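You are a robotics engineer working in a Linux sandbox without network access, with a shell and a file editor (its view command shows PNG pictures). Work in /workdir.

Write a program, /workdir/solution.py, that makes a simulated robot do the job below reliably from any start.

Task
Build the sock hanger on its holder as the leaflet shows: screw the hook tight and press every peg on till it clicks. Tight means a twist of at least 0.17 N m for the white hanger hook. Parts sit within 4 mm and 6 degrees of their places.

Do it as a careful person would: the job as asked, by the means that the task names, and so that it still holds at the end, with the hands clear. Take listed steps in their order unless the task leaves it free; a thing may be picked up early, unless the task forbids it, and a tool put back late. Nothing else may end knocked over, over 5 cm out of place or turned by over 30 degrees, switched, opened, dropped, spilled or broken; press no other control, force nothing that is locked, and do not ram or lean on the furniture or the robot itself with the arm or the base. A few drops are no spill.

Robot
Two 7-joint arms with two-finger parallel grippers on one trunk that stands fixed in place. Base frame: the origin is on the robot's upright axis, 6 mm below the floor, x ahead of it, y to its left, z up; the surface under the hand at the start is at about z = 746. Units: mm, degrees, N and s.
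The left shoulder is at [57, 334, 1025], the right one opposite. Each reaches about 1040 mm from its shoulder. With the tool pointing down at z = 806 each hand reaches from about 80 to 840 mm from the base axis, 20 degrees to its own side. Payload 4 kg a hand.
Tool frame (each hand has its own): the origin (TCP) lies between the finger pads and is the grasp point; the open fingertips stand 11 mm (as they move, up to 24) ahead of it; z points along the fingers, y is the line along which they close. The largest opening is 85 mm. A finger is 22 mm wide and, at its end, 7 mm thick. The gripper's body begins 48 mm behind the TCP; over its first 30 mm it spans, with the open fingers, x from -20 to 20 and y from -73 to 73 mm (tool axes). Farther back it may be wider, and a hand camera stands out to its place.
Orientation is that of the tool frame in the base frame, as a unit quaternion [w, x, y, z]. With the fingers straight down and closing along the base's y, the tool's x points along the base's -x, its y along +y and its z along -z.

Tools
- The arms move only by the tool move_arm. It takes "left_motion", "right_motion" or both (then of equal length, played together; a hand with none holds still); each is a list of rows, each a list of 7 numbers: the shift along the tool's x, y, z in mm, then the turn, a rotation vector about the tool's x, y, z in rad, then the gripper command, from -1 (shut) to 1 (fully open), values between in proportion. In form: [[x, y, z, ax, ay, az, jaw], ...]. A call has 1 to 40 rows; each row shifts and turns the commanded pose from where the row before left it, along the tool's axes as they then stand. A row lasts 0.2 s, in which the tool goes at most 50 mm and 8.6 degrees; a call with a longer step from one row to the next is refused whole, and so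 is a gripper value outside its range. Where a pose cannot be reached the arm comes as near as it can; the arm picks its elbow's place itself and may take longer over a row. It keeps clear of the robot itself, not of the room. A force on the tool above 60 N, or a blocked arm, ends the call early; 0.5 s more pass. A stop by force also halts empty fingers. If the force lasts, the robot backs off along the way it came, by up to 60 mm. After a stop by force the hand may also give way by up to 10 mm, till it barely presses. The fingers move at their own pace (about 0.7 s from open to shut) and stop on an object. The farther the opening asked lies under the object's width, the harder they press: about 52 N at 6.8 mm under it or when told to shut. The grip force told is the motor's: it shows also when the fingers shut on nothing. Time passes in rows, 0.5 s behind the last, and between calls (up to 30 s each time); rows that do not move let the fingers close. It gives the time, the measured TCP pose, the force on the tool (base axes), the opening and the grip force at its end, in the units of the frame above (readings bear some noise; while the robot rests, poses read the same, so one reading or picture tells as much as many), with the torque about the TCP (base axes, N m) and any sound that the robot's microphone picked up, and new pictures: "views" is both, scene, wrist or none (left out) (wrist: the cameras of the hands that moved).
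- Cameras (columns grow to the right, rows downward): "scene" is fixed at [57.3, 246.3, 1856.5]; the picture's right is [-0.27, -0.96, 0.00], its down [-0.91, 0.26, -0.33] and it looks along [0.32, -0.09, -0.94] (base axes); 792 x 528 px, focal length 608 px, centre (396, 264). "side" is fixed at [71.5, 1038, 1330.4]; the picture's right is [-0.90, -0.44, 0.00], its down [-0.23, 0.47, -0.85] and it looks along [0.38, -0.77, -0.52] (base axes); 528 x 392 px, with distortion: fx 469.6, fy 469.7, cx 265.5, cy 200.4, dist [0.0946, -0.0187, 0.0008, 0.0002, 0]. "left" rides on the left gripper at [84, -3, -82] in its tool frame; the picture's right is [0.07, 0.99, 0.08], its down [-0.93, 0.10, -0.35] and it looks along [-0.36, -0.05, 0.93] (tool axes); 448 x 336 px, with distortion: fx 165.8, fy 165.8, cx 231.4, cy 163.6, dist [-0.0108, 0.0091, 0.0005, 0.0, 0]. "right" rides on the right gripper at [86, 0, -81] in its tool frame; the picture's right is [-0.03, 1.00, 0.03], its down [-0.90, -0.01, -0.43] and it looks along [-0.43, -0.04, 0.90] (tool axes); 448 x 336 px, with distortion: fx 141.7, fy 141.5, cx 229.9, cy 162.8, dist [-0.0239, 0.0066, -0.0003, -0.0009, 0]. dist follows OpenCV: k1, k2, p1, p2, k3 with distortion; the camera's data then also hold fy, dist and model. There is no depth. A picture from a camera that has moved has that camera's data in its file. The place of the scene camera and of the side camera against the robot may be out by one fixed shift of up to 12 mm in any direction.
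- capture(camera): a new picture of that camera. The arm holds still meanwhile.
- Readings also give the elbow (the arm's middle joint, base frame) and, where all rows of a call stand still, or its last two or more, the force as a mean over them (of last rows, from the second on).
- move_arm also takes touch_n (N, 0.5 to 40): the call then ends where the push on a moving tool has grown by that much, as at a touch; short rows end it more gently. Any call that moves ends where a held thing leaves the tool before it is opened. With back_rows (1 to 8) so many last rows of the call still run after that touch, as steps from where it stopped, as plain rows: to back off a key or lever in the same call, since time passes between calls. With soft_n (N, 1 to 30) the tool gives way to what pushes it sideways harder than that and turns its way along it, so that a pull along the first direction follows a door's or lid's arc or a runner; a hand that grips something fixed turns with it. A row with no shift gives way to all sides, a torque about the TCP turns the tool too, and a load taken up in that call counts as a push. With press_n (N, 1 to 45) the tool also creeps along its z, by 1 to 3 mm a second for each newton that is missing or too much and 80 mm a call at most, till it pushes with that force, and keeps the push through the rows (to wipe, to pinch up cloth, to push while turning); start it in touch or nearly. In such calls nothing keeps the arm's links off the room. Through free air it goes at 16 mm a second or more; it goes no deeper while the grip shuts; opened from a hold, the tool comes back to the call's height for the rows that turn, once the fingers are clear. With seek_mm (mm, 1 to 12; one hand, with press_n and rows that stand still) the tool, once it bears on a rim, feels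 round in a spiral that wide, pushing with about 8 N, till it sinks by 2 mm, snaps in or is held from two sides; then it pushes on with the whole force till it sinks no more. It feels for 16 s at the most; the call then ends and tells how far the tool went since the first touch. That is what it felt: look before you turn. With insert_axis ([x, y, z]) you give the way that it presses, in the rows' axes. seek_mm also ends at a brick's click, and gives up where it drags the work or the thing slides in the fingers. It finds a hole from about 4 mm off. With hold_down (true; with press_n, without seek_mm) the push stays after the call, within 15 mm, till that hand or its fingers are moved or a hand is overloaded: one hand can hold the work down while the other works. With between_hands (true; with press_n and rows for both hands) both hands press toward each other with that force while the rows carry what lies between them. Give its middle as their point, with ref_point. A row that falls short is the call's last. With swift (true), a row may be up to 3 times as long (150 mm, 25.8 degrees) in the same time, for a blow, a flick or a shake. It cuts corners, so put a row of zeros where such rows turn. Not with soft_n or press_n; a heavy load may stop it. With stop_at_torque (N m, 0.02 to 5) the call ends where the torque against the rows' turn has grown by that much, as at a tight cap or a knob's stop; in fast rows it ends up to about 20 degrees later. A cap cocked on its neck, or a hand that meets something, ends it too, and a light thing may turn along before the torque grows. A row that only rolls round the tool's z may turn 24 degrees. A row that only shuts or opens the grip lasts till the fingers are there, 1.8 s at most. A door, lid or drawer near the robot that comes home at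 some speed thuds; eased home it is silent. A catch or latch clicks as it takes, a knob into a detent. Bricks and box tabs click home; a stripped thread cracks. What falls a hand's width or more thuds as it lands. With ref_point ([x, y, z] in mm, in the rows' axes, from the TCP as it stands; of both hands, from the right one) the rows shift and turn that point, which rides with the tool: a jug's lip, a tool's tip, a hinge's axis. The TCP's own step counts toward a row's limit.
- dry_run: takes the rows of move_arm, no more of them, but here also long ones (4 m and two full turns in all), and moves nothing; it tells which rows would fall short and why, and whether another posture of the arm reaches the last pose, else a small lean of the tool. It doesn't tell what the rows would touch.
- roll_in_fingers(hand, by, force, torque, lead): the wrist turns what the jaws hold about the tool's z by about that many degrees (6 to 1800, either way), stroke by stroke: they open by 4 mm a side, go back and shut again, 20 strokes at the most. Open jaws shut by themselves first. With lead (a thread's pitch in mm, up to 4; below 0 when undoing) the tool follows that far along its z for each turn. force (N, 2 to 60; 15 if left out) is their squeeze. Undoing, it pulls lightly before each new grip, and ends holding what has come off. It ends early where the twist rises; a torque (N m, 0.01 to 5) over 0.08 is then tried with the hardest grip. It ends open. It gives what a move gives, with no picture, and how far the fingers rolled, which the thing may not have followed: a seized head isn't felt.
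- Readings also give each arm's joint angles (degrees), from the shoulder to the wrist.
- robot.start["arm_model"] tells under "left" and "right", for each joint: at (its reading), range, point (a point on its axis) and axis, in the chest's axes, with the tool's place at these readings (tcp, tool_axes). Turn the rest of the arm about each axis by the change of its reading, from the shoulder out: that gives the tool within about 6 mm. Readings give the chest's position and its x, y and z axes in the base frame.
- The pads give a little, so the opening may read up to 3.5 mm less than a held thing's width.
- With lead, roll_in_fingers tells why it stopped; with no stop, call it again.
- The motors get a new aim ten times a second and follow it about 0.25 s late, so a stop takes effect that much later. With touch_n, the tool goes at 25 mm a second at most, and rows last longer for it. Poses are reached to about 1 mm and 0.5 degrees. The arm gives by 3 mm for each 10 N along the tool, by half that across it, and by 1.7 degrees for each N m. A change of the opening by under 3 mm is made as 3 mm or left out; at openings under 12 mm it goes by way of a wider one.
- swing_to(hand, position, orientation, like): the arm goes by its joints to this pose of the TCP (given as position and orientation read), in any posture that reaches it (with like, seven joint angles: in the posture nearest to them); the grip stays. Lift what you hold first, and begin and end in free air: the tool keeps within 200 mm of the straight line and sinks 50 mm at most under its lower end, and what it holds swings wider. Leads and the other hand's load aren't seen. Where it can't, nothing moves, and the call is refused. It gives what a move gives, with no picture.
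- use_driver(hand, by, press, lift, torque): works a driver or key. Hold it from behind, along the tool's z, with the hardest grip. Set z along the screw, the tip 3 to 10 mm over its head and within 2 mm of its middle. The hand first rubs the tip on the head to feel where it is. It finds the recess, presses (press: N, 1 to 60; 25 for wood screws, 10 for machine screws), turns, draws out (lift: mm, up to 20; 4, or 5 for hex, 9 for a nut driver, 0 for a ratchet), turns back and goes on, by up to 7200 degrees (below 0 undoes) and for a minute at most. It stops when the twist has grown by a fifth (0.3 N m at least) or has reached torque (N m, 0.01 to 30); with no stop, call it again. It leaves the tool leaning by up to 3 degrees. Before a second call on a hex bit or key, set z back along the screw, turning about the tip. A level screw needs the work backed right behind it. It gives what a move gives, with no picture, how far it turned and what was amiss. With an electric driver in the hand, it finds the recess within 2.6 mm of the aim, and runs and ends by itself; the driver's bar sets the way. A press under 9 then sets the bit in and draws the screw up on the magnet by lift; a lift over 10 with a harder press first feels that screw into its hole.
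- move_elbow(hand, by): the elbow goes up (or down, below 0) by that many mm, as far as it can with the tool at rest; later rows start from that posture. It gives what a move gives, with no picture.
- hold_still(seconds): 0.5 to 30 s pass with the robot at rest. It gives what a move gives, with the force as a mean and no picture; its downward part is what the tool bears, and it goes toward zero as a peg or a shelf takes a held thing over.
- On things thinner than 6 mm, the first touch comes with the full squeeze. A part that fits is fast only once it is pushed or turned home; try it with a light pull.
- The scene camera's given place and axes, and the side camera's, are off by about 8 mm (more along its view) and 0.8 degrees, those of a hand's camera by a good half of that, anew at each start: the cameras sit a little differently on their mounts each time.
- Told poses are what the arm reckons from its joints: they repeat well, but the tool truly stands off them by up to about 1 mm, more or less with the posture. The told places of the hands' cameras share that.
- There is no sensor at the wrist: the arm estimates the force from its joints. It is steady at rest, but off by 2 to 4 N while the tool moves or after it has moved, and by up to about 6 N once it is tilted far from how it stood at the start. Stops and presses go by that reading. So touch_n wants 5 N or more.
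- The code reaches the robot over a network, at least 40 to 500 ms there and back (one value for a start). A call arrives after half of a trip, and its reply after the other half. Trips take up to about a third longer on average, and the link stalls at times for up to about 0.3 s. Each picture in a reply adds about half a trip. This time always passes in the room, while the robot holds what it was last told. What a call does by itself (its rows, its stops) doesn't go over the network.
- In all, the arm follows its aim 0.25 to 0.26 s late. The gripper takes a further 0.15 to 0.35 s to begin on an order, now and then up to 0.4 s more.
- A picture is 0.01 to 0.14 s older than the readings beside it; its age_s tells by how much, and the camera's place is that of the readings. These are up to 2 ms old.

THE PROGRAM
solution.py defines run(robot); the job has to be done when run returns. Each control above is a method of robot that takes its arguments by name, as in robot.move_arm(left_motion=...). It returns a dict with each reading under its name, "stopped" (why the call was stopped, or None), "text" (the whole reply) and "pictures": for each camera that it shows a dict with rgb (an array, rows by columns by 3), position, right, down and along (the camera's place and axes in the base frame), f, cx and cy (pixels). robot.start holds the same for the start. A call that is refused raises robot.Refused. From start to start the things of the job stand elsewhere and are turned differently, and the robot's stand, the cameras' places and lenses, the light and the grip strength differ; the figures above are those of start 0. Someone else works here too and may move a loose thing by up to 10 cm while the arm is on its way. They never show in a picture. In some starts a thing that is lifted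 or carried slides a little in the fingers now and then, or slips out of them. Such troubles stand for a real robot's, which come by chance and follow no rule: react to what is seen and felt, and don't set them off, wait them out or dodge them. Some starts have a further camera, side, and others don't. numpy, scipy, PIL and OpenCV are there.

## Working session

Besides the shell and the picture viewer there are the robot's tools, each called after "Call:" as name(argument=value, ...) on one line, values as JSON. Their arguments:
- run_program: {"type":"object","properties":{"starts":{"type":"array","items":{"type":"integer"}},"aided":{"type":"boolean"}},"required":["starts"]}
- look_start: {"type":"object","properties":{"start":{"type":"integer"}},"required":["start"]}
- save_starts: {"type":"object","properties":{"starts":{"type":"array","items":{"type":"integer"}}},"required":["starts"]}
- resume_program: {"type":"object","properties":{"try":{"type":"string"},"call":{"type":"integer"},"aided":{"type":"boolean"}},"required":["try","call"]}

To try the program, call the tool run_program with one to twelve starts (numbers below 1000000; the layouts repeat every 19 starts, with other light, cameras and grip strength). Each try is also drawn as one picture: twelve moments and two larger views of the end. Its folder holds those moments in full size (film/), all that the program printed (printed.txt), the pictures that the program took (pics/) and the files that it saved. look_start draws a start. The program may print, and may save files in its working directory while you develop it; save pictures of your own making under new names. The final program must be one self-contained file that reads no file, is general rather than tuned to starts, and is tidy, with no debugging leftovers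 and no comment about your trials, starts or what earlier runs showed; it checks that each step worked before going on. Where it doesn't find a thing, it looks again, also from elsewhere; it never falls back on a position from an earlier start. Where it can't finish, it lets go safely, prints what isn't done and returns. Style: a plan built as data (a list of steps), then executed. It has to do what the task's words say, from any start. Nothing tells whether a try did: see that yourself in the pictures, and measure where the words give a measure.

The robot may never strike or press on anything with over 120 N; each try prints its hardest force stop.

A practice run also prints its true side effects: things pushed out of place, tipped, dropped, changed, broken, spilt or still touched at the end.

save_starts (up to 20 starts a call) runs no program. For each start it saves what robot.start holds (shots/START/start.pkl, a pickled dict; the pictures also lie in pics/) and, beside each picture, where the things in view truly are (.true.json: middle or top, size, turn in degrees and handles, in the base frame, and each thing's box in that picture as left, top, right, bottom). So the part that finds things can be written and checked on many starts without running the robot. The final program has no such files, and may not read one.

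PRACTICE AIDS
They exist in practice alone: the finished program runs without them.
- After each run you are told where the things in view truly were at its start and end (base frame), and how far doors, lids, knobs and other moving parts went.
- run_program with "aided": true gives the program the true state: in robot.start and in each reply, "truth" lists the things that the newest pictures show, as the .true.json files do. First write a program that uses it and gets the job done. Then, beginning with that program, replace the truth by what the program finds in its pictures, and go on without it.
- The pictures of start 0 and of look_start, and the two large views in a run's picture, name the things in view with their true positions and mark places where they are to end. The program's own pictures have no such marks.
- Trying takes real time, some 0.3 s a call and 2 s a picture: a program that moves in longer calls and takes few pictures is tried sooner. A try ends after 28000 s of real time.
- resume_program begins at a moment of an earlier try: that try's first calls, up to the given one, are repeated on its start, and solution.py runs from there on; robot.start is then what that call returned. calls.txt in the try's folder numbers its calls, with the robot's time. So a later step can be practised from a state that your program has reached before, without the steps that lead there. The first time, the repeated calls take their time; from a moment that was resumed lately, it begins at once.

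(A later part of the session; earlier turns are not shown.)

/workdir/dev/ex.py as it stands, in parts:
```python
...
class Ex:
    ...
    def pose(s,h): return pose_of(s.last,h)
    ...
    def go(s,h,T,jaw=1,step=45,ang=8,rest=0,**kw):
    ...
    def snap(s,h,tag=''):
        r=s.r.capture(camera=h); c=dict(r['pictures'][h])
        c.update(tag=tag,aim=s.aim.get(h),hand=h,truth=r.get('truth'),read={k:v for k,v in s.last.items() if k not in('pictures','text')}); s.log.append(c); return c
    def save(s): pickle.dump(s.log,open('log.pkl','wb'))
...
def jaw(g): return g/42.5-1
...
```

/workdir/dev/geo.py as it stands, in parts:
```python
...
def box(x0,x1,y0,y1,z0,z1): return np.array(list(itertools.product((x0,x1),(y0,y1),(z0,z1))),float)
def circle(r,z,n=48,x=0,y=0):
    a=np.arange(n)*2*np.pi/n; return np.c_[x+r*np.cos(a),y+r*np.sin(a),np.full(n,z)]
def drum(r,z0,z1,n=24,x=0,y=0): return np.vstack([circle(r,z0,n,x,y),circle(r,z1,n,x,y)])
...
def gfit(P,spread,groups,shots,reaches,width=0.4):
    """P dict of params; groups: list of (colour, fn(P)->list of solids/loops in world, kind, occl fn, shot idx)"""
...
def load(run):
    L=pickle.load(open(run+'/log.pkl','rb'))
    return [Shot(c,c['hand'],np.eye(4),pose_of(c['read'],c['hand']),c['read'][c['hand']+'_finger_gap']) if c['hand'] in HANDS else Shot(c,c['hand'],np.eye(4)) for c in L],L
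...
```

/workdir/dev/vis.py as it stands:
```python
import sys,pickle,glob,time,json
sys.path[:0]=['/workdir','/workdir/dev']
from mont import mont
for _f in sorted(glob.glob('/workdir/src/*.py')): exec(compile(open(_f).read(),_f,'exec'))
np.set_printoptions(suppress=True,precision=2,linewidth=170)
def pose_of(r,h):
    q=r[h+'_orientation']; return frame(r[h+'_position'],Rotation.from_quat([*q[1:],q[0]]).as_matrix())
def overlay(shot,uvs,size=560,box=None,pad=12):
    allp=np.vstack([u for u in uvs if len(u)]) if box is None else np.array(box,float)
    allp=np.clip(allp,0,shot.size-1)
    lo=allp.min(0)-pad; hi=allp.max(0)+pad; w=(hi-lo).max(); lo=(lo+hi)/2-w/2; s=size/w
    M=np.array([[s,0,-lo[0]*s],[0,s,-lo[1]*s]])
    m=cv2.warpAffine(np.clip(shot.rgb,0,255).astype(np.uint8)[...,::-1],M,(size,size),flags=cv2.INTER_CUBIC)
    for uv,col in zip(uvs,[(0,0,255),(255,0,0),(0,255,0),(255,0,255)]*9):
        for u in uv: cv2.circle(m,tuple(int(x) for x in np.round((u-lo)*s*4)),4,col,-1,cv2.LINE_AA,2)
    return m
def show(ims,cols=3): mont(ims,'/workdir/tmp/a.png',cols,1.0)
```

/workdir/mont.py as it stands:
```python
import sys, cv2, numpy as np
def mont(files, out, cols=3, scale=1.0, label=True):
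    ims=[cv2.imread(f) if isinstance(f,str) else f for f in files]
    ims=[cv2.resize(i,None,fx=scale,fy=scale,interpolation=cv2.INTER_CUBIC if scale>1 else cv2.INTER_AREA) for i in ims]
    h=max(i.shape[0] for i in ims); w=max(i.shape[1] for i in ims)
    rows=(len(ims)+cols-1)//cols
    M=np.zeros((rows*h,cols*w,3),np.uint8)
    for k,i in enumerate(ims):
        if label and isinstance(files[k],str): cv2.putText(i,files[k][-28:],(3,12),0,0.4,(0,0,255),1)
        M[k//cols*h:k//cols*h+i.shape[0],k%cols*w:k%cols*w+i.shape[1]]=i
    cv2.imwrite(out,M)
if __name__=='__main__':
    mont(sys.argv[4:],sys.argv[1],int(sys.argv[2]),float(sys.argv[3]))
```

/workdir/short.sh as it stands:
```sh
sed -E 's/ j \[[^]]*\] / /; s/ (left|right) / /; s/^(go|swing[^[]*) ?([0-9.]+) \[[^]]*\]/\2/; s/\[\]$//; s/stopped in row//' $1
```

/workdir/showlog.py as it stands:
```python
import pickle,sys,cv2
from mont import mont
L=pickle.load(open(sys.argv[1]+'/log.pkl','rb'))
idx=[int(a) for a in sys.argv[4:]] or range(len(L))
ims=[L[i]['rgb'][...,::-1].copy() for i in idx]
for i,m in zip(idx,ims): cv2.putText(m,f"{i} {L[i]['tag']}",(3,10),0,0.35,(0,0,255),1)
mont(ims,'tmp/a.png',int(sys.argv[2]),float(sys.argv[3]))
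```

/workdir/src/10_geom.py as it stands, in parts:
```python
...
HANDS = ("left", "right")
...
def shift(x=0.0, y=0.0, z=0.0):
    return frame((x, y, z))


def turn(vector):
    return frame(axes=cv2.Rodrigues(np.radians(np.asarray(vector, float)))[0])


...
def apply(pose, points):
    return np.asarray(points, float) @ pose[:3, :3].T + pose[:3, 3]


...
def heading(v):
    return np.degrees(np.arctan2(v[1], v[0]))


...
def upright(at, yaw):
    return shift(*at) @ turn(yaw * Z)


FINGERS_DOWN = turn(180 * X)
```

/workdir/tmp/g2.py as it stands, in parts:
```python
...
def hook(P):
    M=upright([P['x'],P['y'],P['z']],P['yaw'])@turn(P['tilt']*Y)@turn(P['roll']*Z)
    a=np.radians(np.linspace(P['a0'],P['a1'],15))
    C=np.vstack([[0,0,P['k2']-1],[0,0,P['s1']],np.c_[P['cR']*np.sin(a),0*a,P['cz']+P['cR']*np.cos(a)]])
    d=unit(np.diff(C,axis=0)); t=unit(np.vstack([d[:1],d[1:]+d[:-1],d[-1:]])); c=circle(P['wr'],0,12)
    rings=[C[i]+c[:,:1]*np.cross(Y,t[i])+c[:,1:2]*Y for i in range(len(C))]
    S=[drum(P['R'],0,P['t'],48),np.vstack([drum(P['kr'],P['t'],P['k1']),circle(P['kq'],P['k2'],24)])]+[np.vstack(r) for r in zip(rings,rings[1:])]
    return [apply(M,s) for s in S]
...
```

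View /workdir/tmp/a.png

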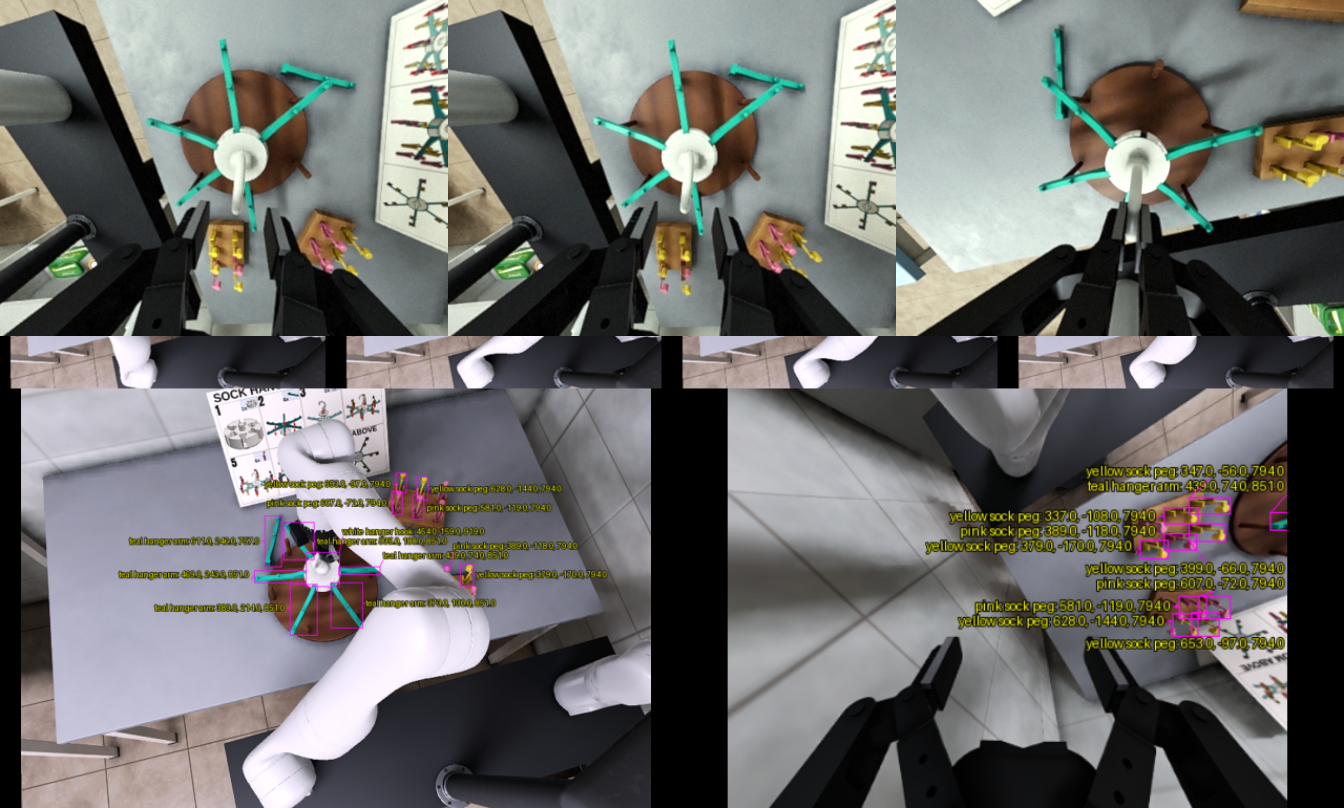

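```bash
cd /workdir; grep -n capture runs/008_start0/calls.txt | tail -2; tail -1 runs/008_start0/calls.txt; sh short.sh runs/008_start0/out.txt | sed -n 10,17p | cut -c1-120; cat > dev/e7.py <<'E'
def run(robot):
    b=Ex(robot); h='left'
    def tr():
        c=b.snap(h,'t'); print('yaw',round(heading(b.pose(h)[:3,0]),1),[(t['yaw']) for t in c['truth'] if 'hook' in t['name']],[t['centre'] for t in c['truth'] if 'arm' in t['name']][0])
    for i in range(8):
        b.go(h,b.aim[h]@turn(4*Z),-1,ang=2,rest=2); tr()
    for i in range(2):
        b.go(h,b.aim[h]@turn(-4*Z),-1,ang=2,rest=2); tr()
    b.go(h,b.aim[h],jaw(40)); tr()
    b.go(h,shift(z=50)@b.aim[h],jaw(40),rest=1); tr()
    b.save()
E
cat src/10_geom.py src/20_kin.py dev/ex.py dev/e7.py > solution.py
```

```text
162:162 304.6 s capture
169:169 313.1 s capture
183 333.1 s move_arm
223.1 err [-0.1  0.2  0.8] 0.4 F [-0.2, 0.4, 0.2] T [0.0, 0.01, -0.05] gap 8.3 51.3 
224.4 err [-0.1  0.2  0.8] 0.2 F [0.4, 0.5, 0.1] T [0.0, 0.06, -0.06] gap 40.0 0.2 
225.2 err [-0.4 -0.1  1.3] 0.1 F [-0.3, 1.0, 0.7] T [-0.23, -0.04, -0.25] gap 40.0 0.0 
227.1 err [-0.1 -0.2  1. ] 0.2 F [0.4, 1.7, 0.2] T [-0.23, 0.04, -0.03] gap 40.0 0.1 
228.8 err [ 0.  -0.3  1.1] 0.2 F [0.4, 0.5, 0.3] T [-0.01, 0.1, -0.1] gap 40.0 0.0 
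230.1 err [ 0.1 -0.3  0.5] 0.1 F [0.9, 1.6, 0.5] T [-0.16, 0.11, 0.16] gap 40.0 0.2 
231.7 err [ 0.  -0.4  0.6] 0.1 F [0.4, 1.4, 0.5] T [-0.11, 0.07, 0.16] gap 8.3 51.9 
233.2 err [-0.1 -0.5  1.6] 0.1 F [-0.3, 1.0, 4.0] T [-0.02, 0.14, 0.16] gap 8.3 51.5 
```

Call:
resume_program(try="008_start0", call=168, aided=true)

```text
start 0: the program ran to its end; ended at 331 s after 26 calls; force stops 0; side effects: none; picture: runs/009_start0/film.png
truly, at the start (base frame, mm): teal hanger arm middle [283.0, 176.0, 757.0], turned -99.0 degrees; teal hanger arm middle [337.0, 344.0, 757.0], turned 180.0 degrees; teal hanger arm middle [392.0, 396.0, 757.0], turned 3.0 degrees; teal hanger arm middle [648.0, 334.0, 757.0], turned 7.0 degrees; teal hanger arm middle [611.0, 246.0, 757.0], turned -25.0 degrees; teal hanger arm middle [609.0, 445.0, 757.0], turned 62.0 degrees; white hanger hook middle [327.0, 585.0, 778.0], turned 58.0 degrees; yellow sock peg middle [653.0, -97.0, 794.0], turned -119.0 degrees; yellow sock peg middle [399.0, -66.0, 794.0], turned -101.0 degrees; yellow sock peg middle [337.0, -108.0, 794.0], turned -101.0 degrees; yellow sock peg middle [379.0, -170.0, 794.0], turned -101.0 degrees; yellow sock peg middle [628.0, -144.0, 794.0], turned -119.0 degrees; yellow sock peg middle [347.0, -56.0, 794.0], turned -101.0 degrees; pink sock peg middle [607.0, -72.0, 794.0], turned -119.0 degrees; pink sock peg middle [389.0, -118.0, 794.0], turned -101.0 degrees; pink sock peg middle [581.0, -119.0, 794.0], turned -119.0 degrees
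truly, at the end (base frame, mm): teal hanger arm middle [445.0, 74.0, 850.0], turned -97.0 degrees; teal hanger arm middle [385.0, 209.0, 850.0], turned 143.0 degrees; teal hanger arm middle [532.0, 194.0, 850.0], turned 23.0 degrees; teal hanger arm middle [376.0, 124.0, 850.0], turned -157.0 degrees; teal hanger arm middle [611.0, 246.0, 757.0], turned -25.0 degrees; teal hanger arm middle [463.0, 244.0, 850.0], turned 83.0 degrees; white hanger hook middle [454.0, 159.0, 919.0], turned 135.0 degrees; yellow sock peg middle [653.0, -97.0, 794.0], turned -119.0 degrees; yellow sock peg middle [399.0, -66.0, 794.0], turned -101.0 degrees; yellow sock peg middle [337.0, -108.0, 794.0], turned -101.0 degrees; yellow sock peg middle [379.0, -170.0, 794.0], turned -101.0 degrees; yellow sock peg middle [628.0, -144.0, 794.0], turned -119.0 degrees; yellow sock peg middle [347.0, -56.0, 794.0], turned -101.0 degrees; pink sock peg middle [607.0, -72.0, 794.0], turned -119.0 degrees; pink sock peg middle [389.0, -118.0, 794.0], turned -101.0 degrees; pink sock peg middle [581.0, -119.0, 794.0], turned -119.0 degrees
```

```bash
cd /workdir; sh short.sh runs/009_start0/out.txt | paste - - | cut -c1-170; python3 showlog.py runs/009_start0 3 1.2 0 7 11
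```

```text
314.9 err [ 0.1  0.5 -0.1] 0.0 F [-0.9, 1.6, 0.4] T [-0.12, 0.0, 0.12] gap 8.3 51.3 	yaw -28.2 [152.0] [449.0, 73.0, 851.0]
316.3 err [ 0.1  0.5 -0.1] 0.4 F [0.8, 1.4, 0.6] T [-0.14, 0.26, 0.05] gap 8.3 51.9 	yaw -31.8 [148.0] [449.0, 73.0, 851.0]
317.8 err [-0.2  0.8 -0.1] 0.1 F [1.1, 1.0, 0.7] T [0.0, 0.21, 0.12] gap 8.3 51.7 	yaw -36.1 [144.0] [449.0, 73.0, 851.0]
319.5 err [-0.2  0.8 -0.2] 0.3 F [0.1, 0.9, -0.1] T [-0.07, 0.08, 0.05] gap 8.3 51.5 	yaw -40.0 [140.0] [449.0, 73.0, 851.0]
320.9 err [-0.2  0.8 -0.2] 0.5 F [0.5, 1.5, 0.8] T [-0.14, 0.19, 0.02] gap 8.3 51.5 	yaw -43.8 [136.0] [449.0, 73.0, 851.0]
322.4 err [-0.3  1.1 -0.2] 1.1 F [0.5, 1.3, 0.2] T [-0.22, 0.13, 0.49] gap 8.6 51.6 	yaw -47.2 [134.0] [447.0, 73.0, 851.0]
323.9 err [-0.3  1.  -0.2] 1.8 F [0.5, 1.0, 0.3] T [-0.3, 0.15, 0.73] gap 9.4 51.6 	yaw -50.4 [131.0] [443.0, 74.0, 850.0]
325.3 err [-0.3  1.  -0.1] 2.1 F [0.6, 1.4, 1.8] T [-0.28, 0.18, 0.87] gap 10.4 52.0 	yaw -54.2 [131.0] [441.0, 74.0, 850.0]
327.0 err [-0.3  0.9  0. ] 1.3 F [0.1, 0.0, 1.6] T [-0.05, 0.01, 0.7] gap 9.4 51.8 	yaw -50.9 [131.0] [442.0, 74.0, 850.0]
328.5 err [-0.3  1.1  0. ] 0.9 F [0.5, 0.1, 0.3] T [0.01, 0.13, 0.47] gap 8.6 52.0 	yaw -47.4 [133.0] [445.0, 74.0, 850.0]
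329.9 err [-0.4  0.7  0. ] 0.3 F [1.3, 1.1, -0.1] T [-0.09, 0.24, -0.05] gap 40.3 0.1 	yaw -48.4 [135.0] [445.0, 74.0, 850.0]
331.2 err [0.4 0.5 0.2] 0.2 F [1.1, 0.6, 0.3] T [-0.01, 0.18, -0.05] gap 40.3 0.0 	yaw -48.3 [135.0] [445.0, 74.0, 850.0]
```

View /workdir/tmp/a.png

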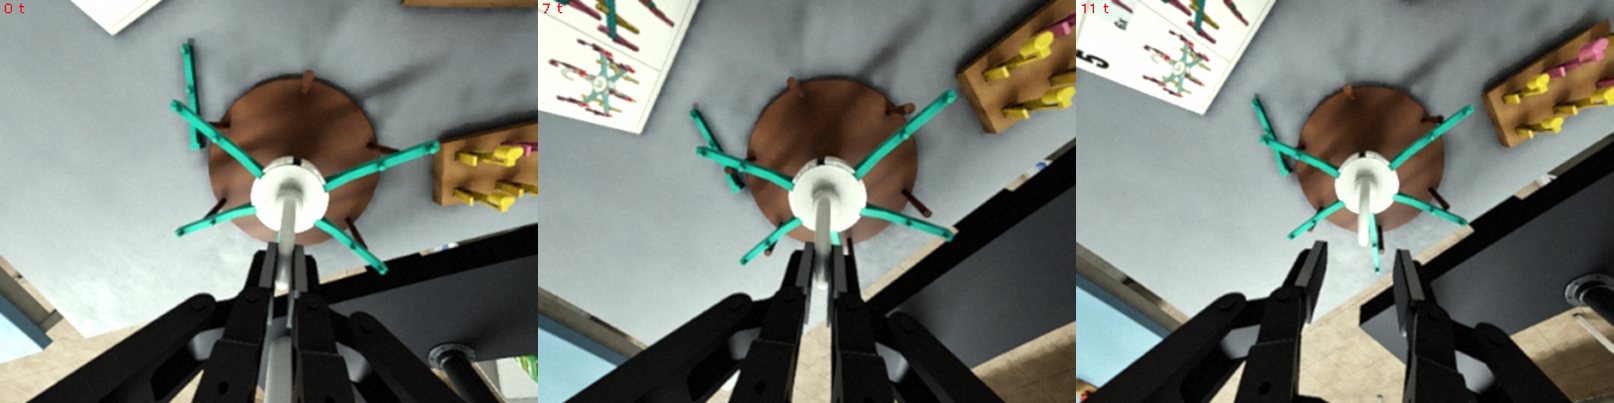

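```bash
cd /workdir
cat > tmp/g4.py <<'E'
exec(open('dev/geo.py').read())
shots,L=load('runs/003_start0')
P0={k:v for k,v in pickle.load(open('tmp/P0.pkl','rb')).items() if k[:-1] in HANDS}
def T(P,i): return upright([P[f'x{i}'],P[f'y{i}'],P[f'z{i}']],P[f'yaw{i}'])@turn([P[f'a{i}'],P[f'c{i}'],0])
def peg(P,i):
    y=-P['sy']
    S=[np.vstack([drum(P['cr'],-P['ch'],-P['cc'],24),circle(P['cr']-P['cc'],0,24)]),box(-P['bw'],P['bw'],-P['bl'],0,P['b0'],P['b1']),box(-P['sw'],P['sw'],y-P['sd'],y+P['sd'],-62,P['b0'])]
    for s in(1,-1):
        S.append(np.vstack([box(P['wx']-P['wk'],P['wx'],y-P['wy'],y+P['wy'],P['wt']-.01,P['wt']),box(1,P['kx'],y-P['wy'],y+P['wy'],P['kz']-.01,P['kz'])])*[s,1,1])
    return [apply(T(P,i),s) for s in S]
P=dict(P0,cr=6.5,ch=15,cc=1,bw=2.6,b0=-7,b1=-2.5,bl=14,sy=12,sw=1.9,sd=1.7,wy=5.6,wt=-34,wx=10.5,wk=3,kz=-62,kx=5.5)
th={tuple(t['centre']):t for c in L[21:] for t in c['truth'] if 'peg' in t['name'] and t['centre'][0]<450}; th=list(th.values()); sp={}
for i,t in enumerate(th):
    c=apply(upright(t['centre'],t['yaw']),[0,5.55,0]); print(t['name'],t['centre'],t['yaw'],t['tilt'],c)
    P.update({f'x{i}':c[0]+1,f'y{i}':c[1],f'z{i}':838.5,f'yaw{i}':t['yaw'],f'a{i}':0,f'c{i}':0}); sp.update({f'{k}{i}':3 for k in('x','y','z','yaw','a','c')})
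def occ(i): return lambda P,s:[q for j in range(len(th)) if j!=i and (th[j]['name']==th[i]['name'] or np.linalg.norm(T(P,j)[:3,3]-s.pose[:3,3])<np.linalg.norm(T(P,i)[:3,3]-s.pose[:3,3])) for q in peg(P,j)]
G=[(t['name'].split()[0],(lambda P,i=i:peg(P,i)),'solid',occ(i),[21,22,23,24,25]) for i,t in enumerate(th)]
gfit(P,sp,G,shots,[3,2]) if 0 else 0
gfit(P,dict(sp,cr=1,ch=2,cc=.7,bw=1,b0=2,b1=2,bl=2,sy=2,sw=1,sd=1,wy=1,wt=5,wx=2,wk=1,kx=2),G,shots,[3,3,2,2,1.5,1.5])
E
python3 tmp/g4.py
```

```text
yellow sock peg [399.0, -66.0, 794.0] -101.0 0 [404.45 -67.06 794.  ]
yellow sock peg [337.0, -108.0, 794.0] -101.0 0 [ 342.45 -109.06  794.  ]
yellow sock peg [379.0, -170.0, 794.0] -101.0 0 [ 384.45 -171.06  794.  ]
yellow sock peg [347.0, -56.0, 794.0] -101.0 0 [352.45 -57.06 794.  ]
pink sock peg [389.0, -118.0, 794.0] -101.0 0 [ 394.45 -119.06  794.  ]
n 1405 med 0.221 x0=405.11 y0=-65.48 z0=838.63 yaw0=-100.84 a0=0.51 c0=-0.11 x1=343.07 y1=-108.59 z1=837.91 yaw1=-100.69 a1=-0.46 c1=0.82 x2=386.04 y2=-170.38 z2=838.45 yaw2=-99.98 a2=0.83 c2=0.36 x3=352.73 y3=-55.66 z3=837.76 yaw3=-100.85 a3=0.41 c3=0.14 x4=395.74 y4=-118.10 z4=838.68 yaw4=-100.66 a4=0.07 c4=0.27 cr=6.47 ch=15.31 cc=1.27 bw=2.63 b0=-7.98 b1=-2.94 bl=13.69 sy=12.34 sw=1.83 sd=1.41 wy=5.50 wt=-34.68 wx=10.53 wk=2.95 kx=5.62
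```

```bash
cd /workdir && ls . src dev tmp runs && wc -l src/* dev/*
```

```text
.:
crop.py
dev
mont.py
pics
runs
short.sh
shots
showlog.py
solution.py
src
start0
tmp

dev:
base.py
e1.py
e2.py
e3.py
e4.py
e5.py
e6.py
e7.py
ex.py
geo.py
lay.py
vis.py

runs:
002_start0
003_start0
004_start0
005_start0
006_start0
008_start0
009_start0

src:
10_geom.py
20_kin.py
30_pic.py
40_fit.py

tmp:
P0.pkl
a.png
g0.py
g1.py
g2.py
g3.py
g4.py
k.py
m1.png
m2.png
m3.png
   83 src/10_geom.py
   87 src/20_kin.py
   85 src/30_pic.py
  106 src/40_fit.py
   53 dev/base.py
   30 dev/e1.py
   19 dev/e2.py
   36 dev/e3.py
    7 dev/e4.py
   43 dev/e5.py
   24 dev/e6.py
   11 dev/e7.py
   51 dev/ex.py
   52 dev/geo.py
   24 dev/lay.py
   17 dev/vis.py
  728 total
```

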